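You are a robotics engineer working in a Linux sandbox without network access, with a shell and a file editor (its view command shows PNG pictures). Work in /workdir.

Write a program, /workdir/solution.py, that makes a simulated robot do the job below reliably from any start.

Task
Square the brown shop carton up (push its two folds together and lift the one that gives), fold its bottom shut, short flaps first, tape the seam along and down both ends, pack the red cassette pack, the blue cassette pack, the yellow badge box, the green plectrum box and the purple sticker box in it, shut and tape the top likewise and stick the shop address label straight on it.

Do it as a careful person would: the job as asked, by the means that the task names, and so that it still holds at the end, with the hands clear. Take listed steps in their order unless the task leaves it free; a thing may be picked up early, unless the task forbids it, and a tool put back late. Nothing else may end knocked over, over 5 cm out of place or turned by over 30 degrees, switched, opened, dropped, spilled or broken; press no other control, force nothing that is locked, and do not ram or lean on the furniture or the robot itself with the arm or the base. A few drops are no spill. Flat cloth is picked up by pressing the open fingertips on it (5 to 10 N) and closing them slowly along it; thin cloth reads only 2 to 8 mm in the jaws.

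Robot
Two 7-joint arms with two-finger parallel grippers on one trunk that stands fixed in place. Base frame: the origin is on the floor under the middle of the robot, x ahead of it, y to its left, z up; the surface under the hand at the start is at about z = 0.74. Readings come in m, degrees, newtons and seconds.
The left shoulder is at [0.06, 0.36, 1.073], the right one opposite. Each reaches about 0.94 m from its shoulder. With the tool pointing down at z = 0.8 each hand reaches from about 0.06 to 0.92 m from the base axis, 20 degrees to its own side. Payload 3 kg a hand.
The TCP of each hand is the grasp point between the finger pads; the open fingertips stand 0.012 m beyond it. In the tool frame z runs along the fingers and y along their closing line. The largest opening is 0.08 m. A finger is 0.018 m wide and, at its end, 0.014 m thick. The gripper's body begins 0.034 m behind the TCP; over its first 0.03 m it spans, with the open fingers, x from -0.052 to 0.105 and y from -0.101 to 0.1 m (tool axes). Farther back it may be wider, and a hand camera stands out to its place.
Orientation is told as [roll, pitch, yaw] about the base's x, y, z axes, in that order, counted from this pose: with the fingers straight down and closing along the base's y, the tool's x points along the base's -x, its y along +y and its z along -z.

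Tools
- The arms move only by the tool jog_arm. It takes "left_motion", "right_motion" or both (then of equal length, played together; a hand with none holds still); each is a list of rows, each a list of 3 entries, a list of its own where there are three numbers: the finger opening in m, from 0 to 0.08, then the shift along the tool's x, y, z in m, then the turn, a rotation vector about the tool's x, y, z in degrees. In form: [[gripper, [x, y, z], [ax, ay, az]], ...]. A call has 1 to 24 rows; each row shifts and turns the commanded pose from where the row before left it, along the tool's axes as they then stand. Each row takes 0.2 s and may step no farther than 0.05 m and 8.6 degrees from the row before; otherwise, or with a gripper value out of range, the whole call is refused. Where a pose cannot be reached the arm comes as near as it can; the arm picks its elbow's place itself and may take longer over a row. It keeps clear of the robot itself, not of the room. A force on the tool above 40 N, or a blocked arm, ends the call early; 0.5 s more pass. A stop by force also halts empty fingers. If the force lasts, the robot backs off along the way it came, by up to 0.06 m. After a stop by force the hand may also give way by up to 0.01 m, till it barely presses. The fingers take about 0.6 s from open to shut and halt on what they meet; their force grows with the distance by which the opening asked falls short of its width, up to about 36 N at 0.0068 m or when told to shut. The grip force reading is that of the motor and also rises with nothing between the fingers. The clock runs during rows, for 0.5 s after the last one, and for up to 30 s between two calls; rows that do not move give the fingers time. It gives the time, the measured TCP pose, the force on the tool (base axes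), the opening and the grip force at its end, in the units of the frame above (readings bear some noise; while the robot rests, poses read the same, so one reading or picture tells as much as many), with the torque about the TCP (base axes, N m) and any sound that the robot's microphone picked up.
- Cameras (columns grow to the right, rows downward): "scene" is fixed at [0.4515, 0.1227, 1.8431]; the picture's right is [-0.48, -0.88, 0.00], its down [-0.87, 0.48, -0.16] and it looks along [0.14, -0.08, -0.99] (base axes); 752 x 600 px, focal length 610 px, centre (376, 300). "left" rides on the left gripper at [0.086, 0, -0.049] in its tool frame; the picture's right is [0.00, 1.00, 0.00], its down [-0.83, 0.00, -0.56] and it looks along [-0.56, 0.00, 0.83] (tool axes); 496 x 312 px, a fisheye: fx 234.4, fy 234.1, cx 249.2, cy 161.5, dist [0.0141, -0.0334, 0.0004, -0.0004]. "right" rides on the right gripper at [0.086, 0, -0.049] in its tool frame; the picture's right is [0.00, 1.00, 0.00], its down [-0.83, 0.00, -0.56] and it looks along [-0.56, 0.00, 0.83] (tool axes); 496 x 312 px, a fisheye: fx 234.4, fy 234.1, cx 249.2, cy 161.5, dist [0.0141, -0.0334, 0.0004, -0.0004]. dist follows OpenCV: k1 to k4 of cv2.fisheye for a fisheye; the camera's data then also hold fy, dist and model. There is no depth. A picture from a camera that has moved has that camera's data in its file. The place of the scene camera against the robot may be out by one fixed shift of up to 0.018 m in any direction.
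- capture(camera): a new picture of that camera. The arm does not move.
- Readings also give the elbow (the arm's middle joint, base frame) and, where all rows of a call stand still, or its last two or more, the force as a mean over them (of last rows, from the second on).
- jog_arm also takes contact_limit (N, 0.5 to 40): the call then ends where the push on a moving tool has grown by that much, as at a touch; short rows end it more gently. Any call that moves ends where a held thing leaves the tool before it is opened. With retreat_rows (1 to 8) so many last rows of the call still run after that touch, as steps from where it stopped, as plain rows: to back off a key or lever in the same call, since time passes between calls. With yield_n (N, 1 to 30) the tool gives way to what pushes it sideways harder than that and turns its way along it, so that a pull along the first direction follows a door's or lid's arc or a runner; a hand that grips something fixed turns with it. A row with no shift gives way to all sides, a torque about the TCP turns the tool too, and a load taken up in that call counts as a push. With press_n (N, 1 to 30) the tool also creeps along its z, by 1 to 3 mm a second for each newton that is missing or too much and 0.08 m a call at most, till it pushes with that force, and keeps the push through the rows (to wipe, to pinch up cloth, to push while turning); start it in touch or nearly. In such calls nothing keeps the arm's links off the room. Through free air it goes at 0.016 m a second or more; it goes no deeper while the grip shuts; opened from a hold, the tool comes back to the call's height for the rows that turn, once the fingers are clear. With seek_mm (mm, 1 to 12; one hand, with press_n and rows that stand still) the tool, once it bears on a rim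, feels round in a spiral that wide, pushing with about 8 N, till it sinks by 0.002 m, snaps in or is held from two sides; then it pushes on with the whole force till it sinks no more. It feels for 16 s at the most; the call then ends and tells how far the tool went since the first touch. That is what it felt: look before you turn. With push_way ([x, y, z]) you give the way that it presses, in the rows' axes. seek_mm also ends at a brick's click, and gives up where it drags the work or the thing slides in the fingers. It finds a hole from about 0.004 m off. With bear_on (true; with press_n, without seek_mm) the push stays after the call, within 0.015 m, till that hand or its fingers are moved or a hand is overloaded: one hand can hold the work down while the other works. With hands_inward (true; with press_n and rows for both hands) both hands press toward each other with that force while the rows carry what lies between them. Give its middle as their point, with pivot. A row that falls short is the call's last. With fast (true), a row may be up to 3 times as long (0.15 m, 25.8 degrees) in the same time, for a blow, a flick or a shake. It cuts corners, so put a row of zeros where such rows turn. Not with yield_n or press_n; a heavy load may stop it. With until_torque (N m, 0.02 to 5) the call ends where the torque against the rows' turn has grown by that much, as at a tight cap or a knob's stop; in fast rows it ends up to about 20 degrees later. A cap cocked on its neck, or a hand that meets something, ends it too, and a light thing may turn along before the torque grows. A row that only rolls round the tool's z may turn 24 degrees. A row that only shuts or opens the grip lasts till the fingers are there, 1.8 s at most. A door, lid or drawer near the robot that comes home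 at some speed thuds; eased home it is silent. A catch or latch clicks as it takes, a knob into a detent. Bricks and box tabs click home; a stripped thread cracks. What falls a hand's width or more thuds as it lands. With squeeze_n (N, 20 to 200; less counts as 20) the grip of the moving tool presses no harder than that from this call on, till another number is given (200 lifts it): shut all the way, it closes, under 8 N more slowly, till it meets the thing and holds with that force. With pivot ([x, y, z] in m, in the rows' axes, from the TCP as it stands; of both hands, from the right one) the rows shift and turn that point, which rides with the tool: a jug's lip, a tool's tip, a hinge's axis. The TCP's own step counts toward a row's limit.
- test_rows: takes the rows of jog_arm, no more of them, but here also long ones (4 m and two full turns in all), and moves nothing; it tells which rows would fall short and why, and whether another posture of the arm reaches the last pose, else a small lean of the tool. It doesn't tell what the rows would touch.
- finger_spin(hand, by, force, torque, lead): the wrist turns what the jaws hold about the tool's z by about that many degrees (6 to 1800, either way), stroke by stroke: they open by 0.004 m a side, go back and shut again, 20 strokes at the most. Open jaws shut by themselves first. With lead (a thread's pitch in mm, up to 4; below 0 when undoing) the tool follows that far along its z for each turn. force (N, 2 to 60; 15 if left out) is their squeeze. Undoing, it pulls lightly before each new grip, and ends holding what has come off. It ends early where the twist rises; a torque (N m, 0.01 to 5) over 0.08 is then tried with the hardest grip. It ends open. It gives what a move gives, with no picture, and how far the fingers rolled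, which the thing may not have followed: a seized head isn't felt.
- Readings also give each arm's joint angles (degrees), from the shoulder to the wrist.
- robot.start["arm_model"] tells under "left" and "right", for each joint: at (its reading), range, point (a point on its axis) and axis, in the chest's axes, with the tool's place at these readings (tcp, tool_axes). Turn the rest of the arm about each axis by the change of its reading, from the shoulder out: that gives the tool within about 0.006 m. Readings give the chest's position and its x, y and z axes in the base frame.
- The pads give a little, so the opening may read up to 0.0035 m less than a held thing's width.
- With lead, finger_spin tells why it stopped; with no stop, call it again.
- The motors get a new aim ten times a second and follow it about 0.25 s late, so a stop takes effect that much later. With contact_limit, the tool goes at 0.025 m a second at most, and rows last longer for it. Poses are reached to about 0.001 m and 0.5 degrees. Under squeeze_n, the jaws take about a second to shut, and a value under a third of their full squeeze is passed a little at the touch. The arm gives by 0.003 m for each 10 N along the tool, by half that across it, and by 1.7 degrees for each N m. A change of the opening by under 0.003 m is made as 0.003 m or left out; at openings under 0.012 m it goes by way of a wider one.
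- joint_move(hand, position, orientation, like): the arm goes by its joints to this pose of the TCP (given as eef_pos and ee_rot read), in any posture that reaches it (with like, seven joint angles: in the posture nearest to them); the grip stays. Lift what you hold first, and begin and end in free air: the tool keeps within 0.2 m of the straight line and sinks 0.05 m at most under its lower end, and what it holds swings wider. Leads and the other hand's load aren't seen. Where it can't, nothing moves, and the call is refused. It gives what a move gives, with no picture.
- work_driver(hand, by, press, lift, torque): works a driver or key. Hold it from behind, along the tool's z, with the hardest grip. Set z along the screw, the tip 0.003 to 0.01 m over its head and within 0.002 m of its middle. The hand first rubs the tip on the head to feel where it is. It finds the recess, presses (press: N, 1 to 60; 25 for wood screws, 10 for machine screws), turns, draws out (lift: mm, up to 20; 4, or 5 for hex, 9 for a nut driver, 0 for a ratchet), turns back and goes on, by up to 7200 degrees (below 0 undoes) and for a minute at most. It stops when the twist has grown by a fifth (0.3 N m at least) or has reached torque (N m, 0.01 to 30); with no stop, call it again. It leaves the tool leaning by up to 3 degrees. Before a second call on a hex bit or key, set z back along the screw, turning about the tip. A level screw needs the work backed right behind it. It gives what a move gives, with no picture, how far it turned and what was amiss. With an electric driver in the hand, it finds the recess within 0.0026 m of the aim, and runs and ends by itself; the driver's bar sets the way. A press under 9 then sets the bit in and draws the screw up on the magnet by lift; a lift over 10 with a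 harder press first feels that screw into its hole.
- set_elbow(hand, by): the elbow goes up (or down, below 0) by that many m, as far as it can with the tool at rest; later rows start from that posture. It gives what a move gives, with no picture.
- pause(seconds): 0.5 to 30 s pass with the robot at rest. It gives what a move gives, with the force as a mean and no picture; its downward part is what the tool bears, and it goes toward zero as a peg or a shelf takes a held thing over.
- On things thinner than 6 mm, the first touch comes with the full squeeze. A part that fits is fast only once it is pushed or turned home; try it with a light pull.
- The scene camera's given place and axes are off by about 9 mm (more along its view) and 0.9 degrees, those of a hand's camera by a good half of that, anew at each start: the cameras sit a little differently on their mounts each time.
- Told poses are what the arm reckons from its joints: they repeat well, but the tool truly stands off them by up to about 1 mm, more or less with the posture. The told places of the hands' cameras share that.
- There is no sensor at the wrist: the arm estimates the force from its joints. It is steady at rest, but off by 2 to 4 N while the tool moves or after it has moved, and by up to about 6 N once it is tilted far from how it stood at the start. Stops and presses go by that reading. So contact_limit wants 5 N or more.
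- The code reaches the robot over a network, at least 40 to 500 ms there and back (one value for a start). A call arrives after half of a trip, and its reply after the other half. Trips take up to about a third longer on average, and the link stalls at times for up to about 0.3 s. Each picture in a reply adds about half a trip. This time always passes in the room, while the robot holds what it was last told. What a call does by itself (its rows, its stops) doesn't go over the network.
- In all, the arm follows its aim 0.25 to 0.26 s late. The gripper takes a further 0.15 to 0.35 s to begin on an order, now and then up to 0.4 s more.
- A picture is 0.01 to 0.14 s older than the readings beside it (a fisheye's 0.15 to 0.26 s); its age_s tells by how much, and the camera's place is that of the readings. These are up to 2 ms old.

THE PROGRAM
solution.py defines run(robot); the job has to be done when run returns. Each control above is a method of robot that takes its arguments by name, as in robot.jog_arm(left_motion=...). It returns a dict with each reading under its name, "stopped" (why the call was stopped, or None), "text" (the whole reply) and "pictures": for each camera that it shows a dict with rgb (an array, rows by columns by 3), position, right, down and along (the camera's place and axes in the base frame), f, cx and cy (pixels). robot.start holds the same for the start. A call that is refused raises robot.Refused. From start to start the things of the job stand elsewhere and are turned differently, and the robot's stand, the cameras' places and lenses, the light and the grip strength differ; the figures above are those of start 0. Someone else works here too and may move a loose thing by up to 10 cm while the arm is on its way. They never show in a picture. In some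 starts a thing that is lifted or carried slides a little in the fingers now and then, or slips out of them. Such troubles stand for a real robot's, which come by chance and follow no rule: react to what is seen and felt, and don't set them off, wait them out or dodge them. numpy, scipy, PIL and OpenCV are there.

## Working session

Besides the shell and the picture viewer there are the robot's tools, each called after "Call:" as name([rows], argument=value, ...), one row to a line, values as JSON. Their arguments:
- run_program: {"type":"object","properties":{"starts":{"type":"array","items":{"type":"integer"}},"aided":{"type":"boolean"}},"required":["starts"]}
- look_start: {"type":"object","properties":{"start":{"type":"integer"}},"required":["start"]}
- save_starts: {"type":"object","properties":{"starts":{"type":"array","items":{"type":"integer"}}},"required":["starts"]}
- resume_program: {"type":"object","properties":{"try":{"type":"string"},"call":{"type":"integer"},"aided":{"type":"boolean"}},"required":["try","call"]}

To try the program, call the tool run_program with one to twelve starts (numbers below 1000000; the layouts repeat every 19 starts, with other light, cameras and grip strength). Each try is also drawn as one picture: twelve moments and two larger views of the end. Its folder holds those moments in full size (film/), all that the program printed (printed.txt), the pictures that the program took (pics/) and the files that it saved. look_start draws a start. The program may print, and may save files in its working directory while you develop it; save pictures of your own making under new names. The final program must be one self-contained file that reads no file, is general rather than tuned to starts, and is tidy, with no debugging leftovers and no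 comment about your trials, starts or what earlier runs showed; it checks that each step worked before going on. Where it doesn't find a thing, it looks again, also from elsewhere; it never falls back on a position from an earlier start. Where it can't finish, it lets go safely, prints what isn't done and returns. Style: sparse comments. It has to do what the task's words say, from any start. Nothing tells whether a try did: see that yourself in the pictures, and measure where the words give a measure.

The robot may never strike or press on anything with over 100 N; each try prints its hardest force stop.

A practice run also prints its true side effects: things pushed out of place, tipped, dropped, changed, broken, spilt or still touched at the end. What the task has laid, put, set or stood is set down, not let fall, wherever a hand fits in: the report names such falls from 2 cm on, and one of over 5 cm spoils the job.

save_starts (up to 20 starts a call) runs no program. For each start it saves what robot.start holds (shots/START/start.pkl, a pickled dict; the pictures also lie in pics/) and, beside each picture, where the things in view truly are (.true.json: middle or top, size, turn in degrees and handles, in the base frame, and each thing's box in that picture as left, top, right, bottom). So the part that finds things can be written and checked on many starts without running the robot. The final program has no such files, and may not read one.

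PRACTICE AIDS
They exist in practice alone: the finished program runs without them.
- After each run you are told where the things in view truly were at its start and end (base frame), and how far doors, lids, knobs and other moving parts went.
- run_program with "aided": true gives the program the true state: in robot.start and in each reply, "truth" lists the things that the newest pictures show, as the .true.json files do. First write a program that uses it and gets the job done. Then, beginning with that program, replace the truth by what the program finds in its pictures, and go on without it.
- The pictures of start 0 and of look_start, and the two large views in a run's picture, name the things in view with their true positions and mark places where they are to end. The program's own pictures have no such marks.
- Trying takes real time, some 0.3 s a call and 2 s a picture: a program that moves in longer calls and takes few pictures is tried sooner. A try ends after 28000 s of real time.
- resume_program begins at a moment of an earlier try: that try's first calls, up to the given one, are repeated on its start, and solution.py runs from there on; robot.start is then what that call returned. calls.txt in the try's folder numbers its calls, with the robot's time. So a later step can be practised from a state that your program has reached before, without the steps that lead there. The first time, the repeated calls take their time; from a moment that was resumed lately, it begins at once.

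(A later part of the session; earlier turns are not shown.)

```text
truly, parts that move: brown shop carton back bottom flap turns from 90 (shut) to 0 (open) degrees: 0 at the start, 0 to 0 on the way, 0 at the end; brown shop carton right bottom flap turns from 90 (shut) to 0 (open) degrees: -0 at the start, -0 to -0 on the way, -0 at the end; brown shop carton back wall turns from 90 (shut) to 0 (open) degrees: 178 at the start, 178 to 178 on the way, 178 at the end; brown shop carton right wall turns from 90 (shut) to 0 (open) degrees: 2 at the start, 2 to 2 on the way, 2 at the end; brown shop carton front bottom flap turns from 90 (shut) to 0 (open) degrees: 0 at the start, 0 to 0 on the way, 0 at the end; brown shop carton left bottom flap turns from 90 (shut) to 0 (open) degrees: 0 at the start, 0 to 0 on the way, 0 at the end; brown shop carton left wall turns from 90 (shut) to 0 (open) degrees: 2 at the start, 2 to 2 on the way, 2 at the end; brown shop carton back top flap turns from 90 (shut) to 0 (open) degrees: 0 at the start, 0 to 0 on the way, 0 at the end

start 22: the program ran to its end; ended at 19 s after 12 calls; force stops 0; side effects: none; picture: runs/078_start22/film.png
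truly, at the start (base frame, m): brown shop carton middle [0.506, -0.06, 0.742], turned -70.0 degrees; red cassette pack middle [0.429, 0.153, 0.775], turned 2.0 degrees; brown shop carton inside top [0.466, -0.075, 0.823], turned -70.0 degrees; blue cassette pack middle [0.472, 0.356, 0.775], turned 29.0 degrees; yellow badge box middle [0.666, 0.009, 0.757], turned -42.0 degrees; green plectrum box middle [0.659, 0.325, 0.753], turned -68.0 degrees; purple sticker box middle [0.756, -0.229, 0.755], turned -75.0 degrees; shop address label middle [0.615, 0.201, 0.815], turned -120.0 degrees; brown shop carton back wall middle [0.56, -0.21, 0.751], turned to 178.0 degrees (shut 90.0, open 0.0); brown shop carton back top flap middle [0.644, -0.18, 0.751], turned to 0.0 degrees (shut 90.0, open 0.0); label feeder middle [0.638, 0.188, 0.777], turned -120.0 degrees; brown shop carton right top flap middle [0.65, -0.21, 0.745], turned to -0.0 degrees (shut 90.0, open 0.0); brown shop carton right wall middle [0.571, -0.239, 0.745], turned to 2.0 degrees (shut 90.0, open 0.0); brown shop carton back bottom flap middle [0.477, -0.241, 0.751], turned to 0.0 degrees (shut 90.0, open 0.0); brown shop carton right bottom flap middle [0.491, -0.268, 0.745], turned to -0.0 degrees (shut 90.0, open 0.0); brown shop carton front top flap middle [0.589, -0.03, 0.742], turned to 0.0 degrees (shut 90.0, open 0.0)
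truly, at the end (base frame, m): red cassette pack middle [0.429, 0.153, 0.775], turned 2.0 degrees; brown shop carton inside top [0.466, -0.075, 0.823], turned -70.0 degrees; blue cassette pack middle [0.472, 0.356, 0.775], turned 29.0 degrees; yellow badge box middle [0.666, 0.009, 0.757], turned -42.0 degrees; green plectrum box middle [0.659, 0.325, 0.753], turned -68.0 degrees; purple sticker box middle [0.756, -0.229, 0.755], turned -75.0 degrees; shop address label middle [0.615, 0.201, 0.815], turned -120.0 degrees; brown shop carton back wall middle [0.56, -0.21, 0.751], turned to 178.0 degrees (shut 90.0, open 0.0); brown shop carton back bottom flap middle [0.477, -0.241, 0.751], turned to 0.0 degrees (shut 90.0, open 0.0); brown shop carton right wall middle [0.571, -0.239, 0.745], turned to 2.0 degrees (shut 90.0, open 0.0); brown shop carton back top flap middle [0.644, -0.18, 0.751], turned to 0.0 degrees (shut 90.0, open 0.0); brown shop carton right bottom flap middle [0.491, -0.268, 0.745], turned to -0.0 degrees (shut 90.0, open 0.0); brown shop carton left wall middle [0.495, -0.032, 0.748], turned to 2.0 degrees (shut 90.0, open 0.0); brown shop carton right top flap middle [0.65, -0.21, 0.745], turned to -0.0 degrees (shut 90.0, open 0.0); brown shop carton front bottom flap middle [0.422, -0.091, 0.742], turned to 0.0 degrees (shut 90.0, open 0.0); brown shop carton front top flap middle [0.589, -0.03, 0.742], turned to 0.0 degrees (shut 90.0, open 0.0)
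truly, parts that move: brown shop carton back wall turns from 90 (shut) to 0 (open) degrees: 178 at the start, 178 to 178 on the way, 178 at the end; brown shop carton back top flap turns from 90 (shut) to 0 (open) degrees: 0 at the start, 0 to 0 on the way, 0 at the end; brown shop carton right top flap turns from 90 (shut) to 0 (open) degrees: -0 at the start, -0 to -0 on the way, -0 at the end; brown shop carton right wall turns from 90 (shut) to 0 (open) degrees: 2 at the start, 2 to 2 on the way, 2 at the end; brown shop carton back bottom flap turns from 90 (shut) to 0 (open) degrees: 0 at the start, 0 to 0 on the way, 0 at the end; brown shop carton right bottom flap turns from 90 (shut) to 0 (open) degrees: -0 at the start, -0 to -0 on the way, -0 at the end; brown shop carton front top flap turns from 90 (shut) to 0 (open) degrees: 0 at the start, 0 to 0 on the way, 0 at the end; brown shop carton front bottom flap turns from 90 (shut) to 0 (open) degrees: 0 at the start, 0 to 0 on the way, 0 at the end

start 23: the program ran to its end; ended at 18 s after 12 calls; force stops 0; side effects: none; picture: runs/078_start23/film.png
truly, at the start (base frame, m): brown shop carton middle [0.47, -0.081, 0.742], turned -88.0 degrees; red cassette pack middle [0.516, 0.155, 0.775], turned -113.0 degrees; brown shop carton inside top [0.428, -0.083, 0.823], turned -88.0 degrees; blue cassette pack middle [0.498, 0.314, 0.775], turned 127.0 degrees; yellow badge box middle [0.755, -0.036, 0.757], turned -106.0 degrees; green plectrum box middle [0.762, 0.224, 0.753], turned 164.0 degrees; purple sticker box middle [0.728, -0.178, 0.755], turned -155.0 degrees; shop address label middle [0.645, 0.118, 0.815], turned -90.0 degrees; brown shop carton back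 top flap middle [0.563, -0.239, 0.751], turned to 0.0 degrees (shut 90.0, open 0.0); brown shop carton right top flap middle [0.56, -0.269, 0.745], turned to -0.0 degrees (shut 90.0, open 0.0); brown shop carton back wall middle [0.474, -0.241, 0.751], turned to 178.0 degrees (shut 90.0, open 0.0); brown shop carton right wall middle [0.475, -0.272, 0.745], turned to 2.0 degrees (shut 90.0, open 0.0); brown shop carton front top flap middle [0.559, -0.079, 0.742], turned to 0.0 degrees (shut 90.0, open 0.0); red tape gun middle [0.636, -0.452, 0.769], turned 12.0 degrees; brown shop carton left top flap middle [0.554, -0.049, 0.748], turned to 0.0 degrees (shut 90.0, open 0.0); label feeder middle [0.671, 0.118, 0.777], turned -90.0 degrees
truly, at the end (base frame, m): red cassette pack middle [0.516, 0.155, 0.775], turned -113.0 degrees; brown shop carton inside top [0.428, -0.083, 0.823], turned -88.0 degrees; blue cassette pack middle [0.498, 0.314, 0.775], turned 127.0 degrees; yellow badge box middle [0.755, -0.036, 0.757], turned -106.0 degrees; green plectrum box middle [0.762, 0.224, 0.753], turned 164.0 degrees; purple sticker box middle [0.728, -0.178, 0.755], turned -155.0 degrees; shop address label middle [0.645, 0.118, 0.815], turned -90.0 degrees; brown shop carton back wall middle [0.474, -0.241, 0.751], turned to 178.0 degrees (shut 90.0, open 0.0); brown shop carton back top flap middle [0.563, -0.239, 0.751], turned to 0.0 degrees (shut 90.0, open 0.0); brown shop carton right wall middle [0.475, -0.272, 0.745], turned to 2.0 degrees (shut 90.0, open 0.0); brown shop carton back bottom flap middle [0.385, -0.244, 0.751], turned to 0.0 degrees (shut 90.0, open 0.0); brown shop carton right top flap middle [0.56, -0.269, 0.745], turned to -0.0 degrees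 (shut 90.0, open 0.0); brown shop carton left wall middle [0.469, -0.051, 0.748], turned to 2.0 degrees (shut 90.0, open 0.0); brown shop carton right bottom flap middle [0.39, -0.274, 0.745], turned to -0.0 degrees (shut 90.0, open 0.0); brown shop carton front top flap middle [0.559, -0.079, 0.742], turned to 0.0 degrees (shut 90.0, open 0.0); brown shop carton front bottom flap middle [0.381, -0.084, 0.742], turned to 0.0 degrees (shut 90.0, open 0.0)
truly, parts that move: brown shop carton back top flap turns from 90 (shut) to 0 (open) degrees: 0 at the start, 0 to 0 on the way, 0 at the end; brown shop carton right top flap turns from 90 (shut) to 0 (open) degrees: -0 at the start, -0 to -0 on the way, -0 at the end; brown shop carton back wall turns from 90 (shut) to 0 (open) degrees: 178 at the start, 178 to 178 on the way, 178 at the end; brown shop carton right wall turns from 90 (shut) to 0 (open) degrees: 2 at the start, 2 to 2 on the way, 2 at the end; brown shop carton front top flap turns from 90 (shut) to 0 (open) degrees: 0 at the start, 0 to 0 on the way, 0 at the end; brown shop carton left top flap turns from 90 (shut) to 0 (open) degrees: 0 at the start, 0 to 0 on the way, 0 at the end; brown shop carton back bottom flap turns from 90 (shut) to 0 (open) degrees: 0 at the start, 0 to 0 on the way, 0 at the end; brown shop carton right bottom flap turns from 90 (shut) to 0 (open) degrees: -0 at the start, -0 to -0 on the way, -0 at the end

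start 24: the program ran to its end; ended at 18 s after 12 calls; force stops 0; side effects: none; picture: runs/078_start24/film.png
truly, at the start (base frame, m): brown shop carton middle [0.481, -0.12, 0.742], turned -101.0 degrees; red cassette pack middle [0.44, 0.095, 0.775], turned 75.0 degrees; brown shop carton inside top [0.44, -0.112, 0.823], turned -101.0 degrees; blue cassette pack middle [0.574, 0.16, 0.775], turned 84.0 degrees; yellow badge box middle [0.71, 0.222, 0.757], turned -173.0 degrees; green plectrum box middle [0.684, -0.098, 0.753], turned 129.0 degrees; purple sticker box middle [0.776, -0.09, 0.755], turned -23.0 degrees; shop address label middle [0.718, 0.058, 0.815], turned -103.0 degrees; brown shop carton back top flap middle [0.539, -0.293, 0.751], turned to 0.0 degrees (shut 90.0, open 0.0); brown shop carton right top flap middle [0.529, -0.322, 0.745], turned to -0.0 degrees (shut 90.0, open 0.0); brown shop carton front top flap middle [0.569, -0.136, 0.742], turned to 0.0 degrees (shut 90.0, open 0.0); brown shop carton left top flap middle [0.57, -0.106, 0.748], turned to 0.0 degrees (shut 90.0, open 0.0); brown shop carton back wall middle [0.451, -0.277, 0.751], turned to 178.0 degrees (shut 90.0, open 0.0); brown shop carton right wall middle [0.446, -0.307, 0.745], turned to 2.0 degrees (shut 90.0, open 0.0); brown shop carton left wall middle [0.487, -0.09, 0.748], turned to 2.0 degrees (shut 90.0, open 0.0); label feeder middle [0.744, 0.052, 0.777], turned -103.0 degrees
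truly, at the end (base frame, m): red cassette pack middle [0.44, 0.095, 0.775], turned 75.0 degrees; brown shop carton inside top [0.44, -0.112, 0.823], turned -101.0 degrees; blue cassette pack middle [0.574, 0.16, 0.775], turned 84.0 degrees; yellow badge box middle [0.71, 0.222, 0.757], turned -173.0 degrees; green plectrum box middle [0.684, -0.098, 0.753], turned 129.0 degrees; purple sticker box middle [0.776, -0.09, 0.755], turned -23.0 degrees; shop address label middle [0.718, 0.058, 0.815], turned -103.0 degrees; brown shop carton back wall middle [0.451, -0.277, 0.751], turned to 178.0 degrees (shut 90.0, open 0.0); brown shop carton back top flap middle [0.539, -0.293, 0.751], turned to 0.0 degrees (shut 90.0, open 0.0); brown shop carton right wall middle [0.446, -0.307, 0.745], turned to 2.0 degrees (shut 90.0, open 0.0); brown shop carton back bottom flap middle [0.364, -0.26, 0.751], turned to 0.0 degrees (shut 90.0, open 0.0); brown shop carton right top flap middle [0.529, -0.322, 0.745], turned to -0.0 degrees (shut 90.0, open 0.0); brown shop carton left wall middle [0.487, -0.09, 0.748], turned to 2.0 degrees (shut 90.0, open 0.0); brown shop carton right bottom flap middle [0.362, -0.29, 0.745], turned to -0.0 degrees (shut 90.0, open 0.0); brown shop carton front top flap middle [0.569, -0.136, 0.742], turned to 0.0 degrees (shut 90.0, open 0.0); brown shop carton front bottom flap middle [0.394, -0.103, 0.742], turned to 0.0 degrees (shut 90.0, open 0.0)
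truly, parts that move: brown shop carton back top flap turns from 90 (shut) to 0 (open) degrees: 0 at the start, 0 to 0 on the way, 0 at the end; brown shop carton right top flap turns from 90 (shut) to 0 (open) degrees: -0 at the start, -0 to -0 on the way, -0 at the end; brown shop carton front top flap turns from 90 (shut) to 0 (open) degrees: 0 at the start, 0 to 0 on the way, 0 at the end; brown shop carton left top flap turns from 90 (shut) to 0 (open) degrees: 0 at the start, 0 to 0 on the way, 0 at the end; brown shop carton back wall turns from 90 (shut) to 0 (open) degrees: 178 at the start, 178 to 178 on the way, 178 at the end; brown shop carton right wall turns from 90 (shut) to 0 (open) degrees: 2 at the start, 2 to 2 on the way, 2 at the end; brown shop carton left wall turns from 90 (shut) to 0 (open) degrees: 2 at the start, 2 to 2 on the way, 2 at the end; brown shop carton back bottom flap turns from 90 (shut) to 0 (open) degrees: 0 at the start, 0 to 0 on the way, 0 at the end

start 25: the program ran to its end; ended at 17 s after 12 calls; force stops 0; side effects: none; picture: runs/078_start25/film.png
truly, at the start (base frame, m): brown shop carton middle [0.43, -0.03, 0.742], turned -53.0 degrees; red cassette pack middle [0.451, 0.204, 0.775], turned 84.0 degrees; brown shop carton inside top [0.396, -0.055, 0.823], turned -53.0 degrees; blue cassette pack middle [0.338, 0.172, 0.775], turned -72.0 degrees; yellow badge box middle [0.576, 0.309, 0.757], turned -78.0 degrees; green plectrum box middle [0.692, 0.275, 0.753], turned 5.0 degrees; purple sticker box middle [0.649, 0.011, 0.755], turned 157.0 degrees; shop address label middle [0.639, 0.125, 0.815], turned -77.0 degrees; brown shop carton back wall middle [0.525, -0.159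, 0.751], turned to 178.0 degrees (shut 90.0, open 0.0); brown shop carton back top flap middle [0.596, -0.106, 0.751], turned to 0.0 degrees (shut 90.0, open 0.0); brown shop carton right wall middle [0.543, -0.183, 0.745], turned to 2.0 degrees (shut 90.0, open 0.0); brown shop carton back bottom flap middle [0.454, -0.211, 0.751], turned to 0.0 degrees (shut 90.0, open 0.0); brown shop carton right bottom flap middle [0.475, -0.233, 0.745], turned to -0.0 degrees (shut 90.0, open 0.0); brown shop carton front top flap middle [0.501, 0.023, 0.742], turned to 0.0 degrees (shut 90.0, open 0.0); brown shop carton left wall middle [0.412, -0.006, 0.748], turned to 2.0 degrees (shut 90.0, open 0.0); brown shop carton left top flap middle [0.48, 0.045, 0.748], turned to 0.0 degrees (shut 90.0, open 0.0)
truly, at the end (base frame, m): red cassette pack middle [0.451, 0.204, 0.775], turned 84.0 degrees; brown shop carton inside top [0.396, -0.055, 0.823], turned -53.0 degrees; blue cassette pack middle [0.338, 0.172, 0.775], turned -72.0 degrees; yellow badge box middle [0.576, 0.309, 0.757], turned -78.0 degrees; green plectrum box middle [0.692, 0.275, 0.753], turned 5.0 degrees; purple sticker box middle [0.649, 0.011, 0.755], turned 157.0 degrees; shop address label middle [0.639, 0.125, 0.815], turned -77.0 degrees; brown shop carton back wall middle [0.525, -0.159, 0.751], turned to 178.0 degrees (shut 90.0, open 0.0); brown shop carton back bottom flap middle [0.454, -0.211, 0.751], turned to 0.0 degrees (shut 90.0, open 0.0); brown shop carton right wall middle [0.543, -0.183, 0.745], turned to 2.0 degrees (shut 90.0, open 0.0); brown shop carton back top flap middle [0.596, -0.106, 0.751], turned to 0.0 degrees (shut 90.0, open 0.0); brown shop carton right bottom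 flap middle [0.475, -0.233, 0.745], turned to -0.0 degrees (shut 90.0, open 0.0); brown shop carton left wall middle [0.412, -0.006, 0.748], turned to 2.0 degrees (shut 90.0, open 0.0); brown shop carton front bottom flap middle [0.358, -0.083, 0.742], turned to 0.0 degrees (shut 90.0, open 0.0); brown shop carton left bottom flap middle [0.344, -0.056, 0.748], turned to 0.0 degrees (shut 90.0, open 0.0); brown shop carton front top flap middle [0.501, 0.023, 0.742], turned to 0.0 degrees (shut 90.0, open 0.0)
truly, parts that move: brown shop carton back wall turns from 90 (shut) to 0 (open) degrees: 178 at the start, 178 to 178 on the way, 178 at the end; brown shop carton back top flap turns from 90 (shut) to 0 (open) degrees: 0 at the start, 0 to 0 on the way, 0 at the end; brown shop carton right wall turns from 90 (shut) to 0 (open) degrees: 2 at the start, 2 to 2 on the way, 2 at the end; brown shop carton back bottom flap turns from 90 (shut) to 0 (open) degrees: 0 at the start, 0 to 0 on the way, 0 at the end; brown shop carton right bottom flap turns from 90 (shut) to 0 (open) degrees: -0 at the start, -0 to -0 on the way, -0 at the end; brown shop carton front top flap turns from 90 (shut) to 0 (open) degrees: 0 at the start, 0 to 0 on the way, 0 at the end; brown shop carton left wall turns from 90 (shut) to 0 (open) degrees: 2 at the start, 2 to 2 on the way, 2 at the end; brown shop carton left top flap turns from 90 (shut) to 0 (open) degrees: 0 at the start, 0 to 0 on the way, 0 at the end

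start 26: the program ran to its end; ended at 17 s after 12 calls; force stops 0; side effects: none; picture: runs/078_start26/film.png
truly, at the start (base frame, m): brown shop carton middle [0.41, -0.12, 0.742], turned -90.0 degrees; red cassette pack middle [0.383, 0.249, 0.775], turned -92.0 degrees; brown shop carton inside top [0.368, -0.12, 0.823], turned -90.0 degrees; blue cassette pack middle [0.287, 0.222, 0.775], turned -2.0 degrees; yellow badge box middle [0.627, -0.069, 0.757], turned 113.0 degrees; green plectrum box middle [0.493, 0.085, 0.753], turned -88.0 degrees; purple sticker box middle [0.594, -0.16, 0.755], turned 114.0 degrees; shop address label middle [0.605, 0.07, 0.815], turned -90.0 degrees; label feeder middle [0.631, 0.07, 0.777], turned -90.0 degrees; brown shop carton back top flap middle [0.499, -0.28, 0.751], turned to 0.0 degrees (shut 90.0, open 0.0); brown shop carton back wall middle [0.41, -0.28, 0.751], turned to 178.0 degrees (shut 90.0, open 0.0); brown shop carton right top flap middle [0.495, -0.31, 0.745], turned to -0.0 degrees (shut 90.0, open 0.0); brown shop carton right wall middle [0.41, -0.31, 0.745], turned to 2.0 degrees (shut 90.0, open 0.0); brown shop carton front top flap middle [0.499, -0.12, 0.742], turned to 0.0 degrees (shut 90.0, open 0.0); brown shop carton left top flap middle [0.495, -0.09, 0.748], turned to 0.0 degrees (shut 90.0, open 0.0); brown shop carton left wall middle [0.41, -0.09, 0.748], turned to 2.0 degrees (shut 90.0, open 0.0)
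truly, at the end (base frame, m): red cassette pack middle [0.383, 0.249, 0.775], turned -92.0 degrees; brown shop carton inside top [0.368, -0.12, 0.823], turned -90.0 degrees; blue cassette pack middle [0.287, 0.222, 0.775], turned -2.0 degrees; yellow badge box middle [0.627, -0.069, 0.757], turned 113.0 degrees; green plectrum box middle [0.493, 0.085, 0.753], turned -88.0 degrees; purple sticker box middle [0.594, -0.16, 0.755], turned 114.0 degrees; shop address label middle [0.605, 0.07, 0.815], turned -90.0 degrees; brown shop carton back wall middle [0.41, -0.28, 0.751], turned to 178.0 degrees (shut 90.0, open 0.0); brown shop carton back top flap middle [0.499, -0.28, 0.751], turned to 0.0 degrees (shut 90.0, open 0.0); brown shop carton right wall middle [0.41, -0.31, 0.745], turned to 2.0 degrees (shut 90.0, open 0.0); brown shop carton back bottom flap middle [0.321, -0.28, 0.751], turned to 0.0 degrees (shut 90.0, open 0.0); brown shop carton right top flap middle [0.495, -0.31, 0.745], turned to -0.0 degrees (shut 90.0, open 0.0); brown shop carton left wall middle [0.41, -0.09, 0.748], turned to 2.0 degrees (shut 90.0, open 0.0); brown shop carton right bottom flap middle [0.325, -0.31, 0.745], turned to -0.0 degrees (shut 90.0, open 0.0); brown shop carton front top flap middle [0.499, -0.12, 0.742], turned to 0.0 degrees (shut 90.0, open 0.0); brown shop carton front bottom flap middle [0.321, -0.12, 0.742], turned to 0.0 degrees (shut 90.0, open 0.0)
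truly, parts that move: brown shop carton back top flap turns from 90 (shut) to 0 (open) degrees: 0 at the start, 0 to 0 on the way, 0 at the end; brown shop carton back wall turns from 90 (shut) to 0 (open) degrees: 178 at the start, 178 to 178 on the way, 178 at the end; brown shop carton right top flap turns from 90 (shut) to 0 (open) degrees: -0 at the start, -0 to -0 on the way, -0 at the end; brown shop carton right wall turns from 90 (shut) to 0 (open) degrees: 2 at the start, 2 to 2 on the way, 2 at the end; brown shop carton front top flap turns from 90 (shut) to 0 (open) degrees: 0 at the start, 0 to 0 on the way, 0 at the end; brown shop carton left top flap turns from 90 (shut) to 0 (open) degrees: 0 at the start, 0 to 0 on the way, 0 at the end; brown shop carton left wall turns from 90 (shut) to 0 (open) degrees: 2 at the start, 2 to 2 on the way, 2 at the end; brown shop carton back bottom flap turns from 90 (shut) to 0 (open) degrees: 0 at the start, 0 to 0 on the way, 0 at the end

start 27: the program crashed; ended at 11 s after 8 calls; force stops 0; side effects: none; picture: runs/078_start27/film.png
truly, at the start (base frame, m): brown shop carton middle [0.677, -0.096, 0.742], turned -115.0 degrees; red cassette pack middle [0.537, 0.164, 0.775], turned 116.0 degrees; brown shop carton inside top [0.639, -0.079, 0.823], turned -115.0 degrees; blue cassette pack middle [0.815, 0.207, 0.775], turned 82.0 degrees; yellow badge box middle [0.622, 0.319, 0.757], turned 122.0 degrees; green plectrum box middle [0.636, 0.094, 0.753], turned 37.0 degrees; purple sticker box middle [0.751, -0.381, 0.755], turned 89.0 degrees; shop address label middle [0.842, 0.069, 0.815], turned -99.0 degrees; brown shop carton back wall middle [0.611, -0.242,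 0.751], turned to 178.0 degrees (shut 90.0, open 0.0); brown shop carton back bottom flap middle [0.53, -0.205, 0.751], turned to 0.0 degrees (shut 90.0, open 0.0); brown shop carton right wall middle [0.598, -0.269, 0.745], turned to 2.0 degrees (shut 90.0, open 0.0); brown shop carton right bottom flap middle [0.521, -0.234, 0.745], turned to -0.0 degrees (shut 90.0, open 0.0); brown shop carton back top flap middle [0.692, -0.279, 0.751], turned to 0.0 degrees (shut 90.0, open 0.0); brown shop carton right top flap middle [0.676, -0.304, 0.745], turned to -0.0 degrees (shut 90.0, open 0.0); brown shop carton front bottom flap middle [0.596, -0.059, 0.742], turned to 0.0 degrees (shut 90.0, open 0.0); brown shop carton left wall middle [0.69, -0.069, 0.748], turned to 2.0 degrees (shut 90.0, open 0.0)
truly, at the end (base frame, m): red cassette pack middle [0.537, 0.164, 0.775], turned 116.0 degrees; brown shop carton inside top [0.639, -0.079, 0.823], turned -115.0 degrees; blue cassette pack middle [0.815, 0.207, 0.775], turned 82.0 degrees; yellow badge box middle [0.622, 0.319, 0.757], turned 122.0 degrees; green plectrum box middle [0.636, 0.094, 0.753], turned 37.0 degrees; purple sticker box middle [0.751, -0.381, 0.755], turned 89.0 degrees; shop address label middle [0.842, 0.069, 0.815], turned -99.0 degrees; brown shop carton left wall middle [0.69, -0.069, 0.748], turned to 2.0 degrees (shut 90.0, open 0.0); brown shop carton left bottom flap middle [0.612, -0.034, 0.748], turned to 0.0 degrees (shut 90.0, open 0.0); brown shop carton front bottom flap middle [0.596, -0.059, 0.742], turned to 0.0 degrees (shut 90.0, open 0.0); brown shop carton left top flap middle [0.767, -0.104, 0.748], turned to 0.0 degrees (shut 90.0, open 0.0); brown shop carton front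 top flap middle [0.758, -0.133, 0.742], turned to 0.0 degrees (shut 90.0, open 0.0); brown shop carton back wall middle [0.611, -0.242, 0.751], turned to 178.0 degrees (shut 90.0, open 0.0); brown shop carton back bottom flap middle [0.53, -0.205, 0.751], turned to 0.0 degrees (shut 90.0, open 0.0); brown shop carton right wall middle [0.598, -0.269, 0.745], turned to 2.0 degrees (shut 90.0, open 0.0); brown shop carton back top flap middle [0.692, -0.279, 0.751], turned to 0.0 degrees (shut 90.0, open 0.0)
truly, parts that move: brown shop carton back wall turns from 90 (shut) to 0 (open) degrees: 178 at the start, 178 to 178 on the way, 178 at the end; brown shop carton back bottom flap turns from 90 (shut) to 0 (open) degrees: 0 at the start, 0 to 0 on the way, 0 at the end; brown shop carton right wall turns from 90 (shut) to 0 (open) degrees: 2 at the start, 2 to 2 on the way, 2 at the end; brown shop carton right bottom flap turns from 90 (shut) to 0 (open) degrees: -0 at the start, -0 to -0 on the way, -0 at the end; brown shop carton back top flap turns from 90 (shut) to 0 (open) degrees: 0 at the start, 0 to 0 on the way, 0 at the end; brown shop carton right top flap turns from 90 (shut) to 0 (open) degrees: -0 at the start, -0 to -0 on the way, -0 at the end; brown shop carton front bottom flap turns from 90 (shut) to 0 (open) degrees: 0 at the start, 0 to 0 on the way, 0 at the end; brown shop carton left wall turns from 90 (shut) to 0 (open) degrees: 2 at the start, 2 to 2 on the way, 2 at the end
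Traceback (most recent call last):
  File "solution.py", line 15, in run
    R=rot(0,25,y); b.go(**{h:(m+0.33*Z-0.05*X-R@A(0.086,0,-0.049),R)},**kw); snap('C',[h]); say(b.r[h+'_joint angles'])
                   ~~~~^^^^^^^^^^^^^^^^^^^^^^^^^^^^^^^^^^^^^^^^^^^^^^^^^^^^
  File "/workdir/bot.py", line 64, in go
    if s.strict and e>0.012 and 'press_n' not in kw: s.log('abort'); say(s.r[h+'_joint angles']); raise Abort()
                                                                                                  ^^^^^^^^^^^^^
bot.Abort

start 28: the program crashed; ended at 10 s after 8 calls; force stops 0; side effects: none; picture: runs/078_start28/film.png
truly, at the start (base frame, m): brown shop carton middle [0.607, -0.193, 0.742], turned -71.0 degrees; red cassette pack middle [0.485, 0.038, 0.775], turned 177.0 degrees; brown shop carton inside top [0.567, -0.206, 0.823], turned -71.0 degrees; blue cassette pack middle [0.508, 0.239, 0.775], turned 126.0 degrees; yellow badge box middle [0.617, 0.172, 0.757], turned 170.0 degrees; green plectrum box middle [0.37, -0.001, 0.753], turned 73.0 degrees; purple sticker box middle [0.769, -0.086, 0.755], turned 1.0 degrees; shop address label middle [0.72, 0.031, 0.815], turned -91.0 degrees; brown shop carton back bottom flap middle [0.574, -0.373, 0.751], turned to 0.0 degrees (shut 90.0, open 0.0); brown shop carton front bottom flap middle [0.523, -0.221, 0.742], turned to 0.0 degrees (shut 90.0, open 0.0); brown shop carton back wall middle [0.658, -0.344, 0.751], turned to 178.0 degrees (shut 90.0, open 0.0); brown shop carton left bottom flap middle [0.517, -0.192, 0.748], turned to 0.0 degrees (shut 90.0, open 0.0); brown shop carton left wall middle [0.597, -0.164, 0.748], turned to 2.0 degrees (shut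 90.0, open 0.0); brown shop carton back top flap middle [0.742, -0.316, 0.751], turned to 0.0 degrees (shut 90.0, open 0.0); brown shop carton front top flap middle [0.691, -0.164, 0.742], turned to 0.0 degrees (shut 90.0, open 0.0); label feeder middle [0.746, 0.03, 0.777], turned -91.0 degrees
truly, at the end (base frame, m): red cassette pack middle [0.485, 0.038, 0.775], turned 177.0 degrees; brown shop carton inside top [0.567, -0.206, 0.823], turned -71.0 degrees; blue cassette pack middle [0.508, 0.239, 0.775], turned 126.0 degrees; yellow badge box middle [0.617, 0.172, 0.757], turned 170.0 degrees; green plectrum box middle [0.37, -0.001, 0.753], turned 73.0 degrees; purple sticker box middle [0.769, -0.086, 0.755], turned 1.0 degrees; shop address label middle [0.72, 0.031, 0.815], turned -91.0 degrees; brown shop carton left wall middle [0.597, -0.164, 0.748], turned to 2.0 degrees (shut 90.0, open 0.0); brown shop carton left top flap middle [0.678, -0.137, 0.748], turned to 0.0 degrees (shut 90.0, open 0.0); brown shop carton front top flap middle [0.691, -0.164, 0.742], turned to 0.0 degrees (shut 90.0, open 0.0); brown shop carton left bottom flap middle [0.517, -0.192, 0.748], turned to 0.0 degrees (shut 90.0, open 0.0); brown shop carton front bottom flap middle [0.523, -0.221, 0.742], turned to 0.0 degrees (shut 90.0, open 0.0); label feeder middle [0.746, 0.03, 0.777], turned -91.0 degrees; brown shop carton back wall middle [0.658, -0.344, 0.751], turned to 178.0 degrees (shut 90.0, open 0.0); brown shop carton back top flap middle [0.742, -0.316, 0.751], turned to 0.0 degrees (shut 90.0, open 0.0); brown shop carton back bottom flap middle [0.574, -0.373, 0.751], turned to 0.0 degrees (shut 90.0, open 0.0)
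truly, parts that move: brown shop carton back bottom flap turns from 90 (shut) to 0 (open) degrees: 0 at the start, 0 to 0 on the way, 0 at the end; brown shop carton front bottom flap turns from 90 (shut) to 0 (open) degrees: 0 at the start, 0 to 0 on the way, 0 at the end; brown shop carton back wall turns from 90 (shut) to 0 (open) degrees: 178 at the start, 178 to 178 on the way, 178 at the end; brown shop carton left bottom flap turns from 90 (shut) to 0 (open) degrees: 0 at the start, 0 to 0 on the way, 0 at the end; brown shop carton left wall turns from 90 (shut) to 0 (open) degrees: 2 at the start, 2 to 2 on the way, 2 at the end; brown shop carton back top flap turns from 90 (shut) to 0 (open) degrees: 0 at the start, 0 to 0 on the way, 0 at the end; brown shop carton front top flap turns from 90 (shut) to 0 (open) degrees: 0 at the start, 0 to 0 on the way, 0 at the end; brown shop carton left top flap turns from 90 (shut) to 0 (open) degrees: 0 at the start, 0 to 0 on the way, 0 at the end
Traceback (most recent call last):
  File "solution.py", line 15, in run
    R=rot(0,25,y); b.go(**{h:(m+0.33*Z-0.05*X-R@A(0.086,0,-0.049),R)},**kw); snap('C',[h]); say(b.r[h+'_joint angles'])
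                   ~~~~^^^^^^^^^^^^^^^^^^^^^^^^^^^^^^^^^^^^^^^^^^^^^^^^^^^^
  File "/workdir/bot.py", line 64, in go
    if s.strict and e>0.012 and 'press_n' not in kw: s.log('abort'); say(s.r[h+'_joint angles']); raise Abort()
                                                                                                  ^^^^^^^^^^^^^
bot.Abort
```

```bash
cd /workdir; ls -d runs/* | tail -10; ls -la --time-style=full-iso runs/0[78]*/data.pkl
```

```text
runs/078_start19
runs/078_start20
runs/078_start21
runs/078_start22
runs/078_start23
runs/078_start24
runs/078_start25
runs/078_start26
runs/078_start27
runs/078_start28
-rw-r--r-- 1 agent agent 2800477 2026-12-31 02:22:23.079430224 +0000 runs/078_start19/data.pkl
-rw-r--r-- 1 agent agent 2800403 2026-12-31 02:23:05.326787250 +0000 runs/078_start20/data.pkl
-rw-r--r-- 1 agent agent 2800508 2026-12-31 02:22:48.064631098 +0000 runs/078_start21/data.pkl
-rw-r--r-- 1 agent agent 2800898 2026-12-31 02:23:08.378884554 +0000 runs/078_start22/data.pkl
-rw-r--r-- 1 agent agent 2800920 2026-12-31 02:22:20.584630249 +0000 runs/078_start23/data.pkl
-rw-r--r-- 1 agent agent 2800905 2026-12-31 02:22:22.412088881 +0000 runs/078_start24/data.pkl
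-rw-r--r-- 1 agent agent 2800655 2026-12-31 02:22:47.562365554 +0000 runs/078_start25/data.pkl
-rw-r--r-- 1 agent agent 2800921 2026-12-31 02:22:22.157749634 +0000 runs/078_start26/data.pkl
```

```bash
cd /workdir; ls; wc -l *.py
```

```text
__pycache__
bot.py
ex.py
kin.py
last.sh
lay.py
lib.py
mont.py
orth.py
pics
runs
shots
solution.py
start0
t1.py
v
   76 bot.py
  163 ex.py
   42 kin.py
   25 lay.py
   49 lib.py
   14 mont.py
    7 orth.py
   16 solution.py
   26 t1.py
  418 total
```

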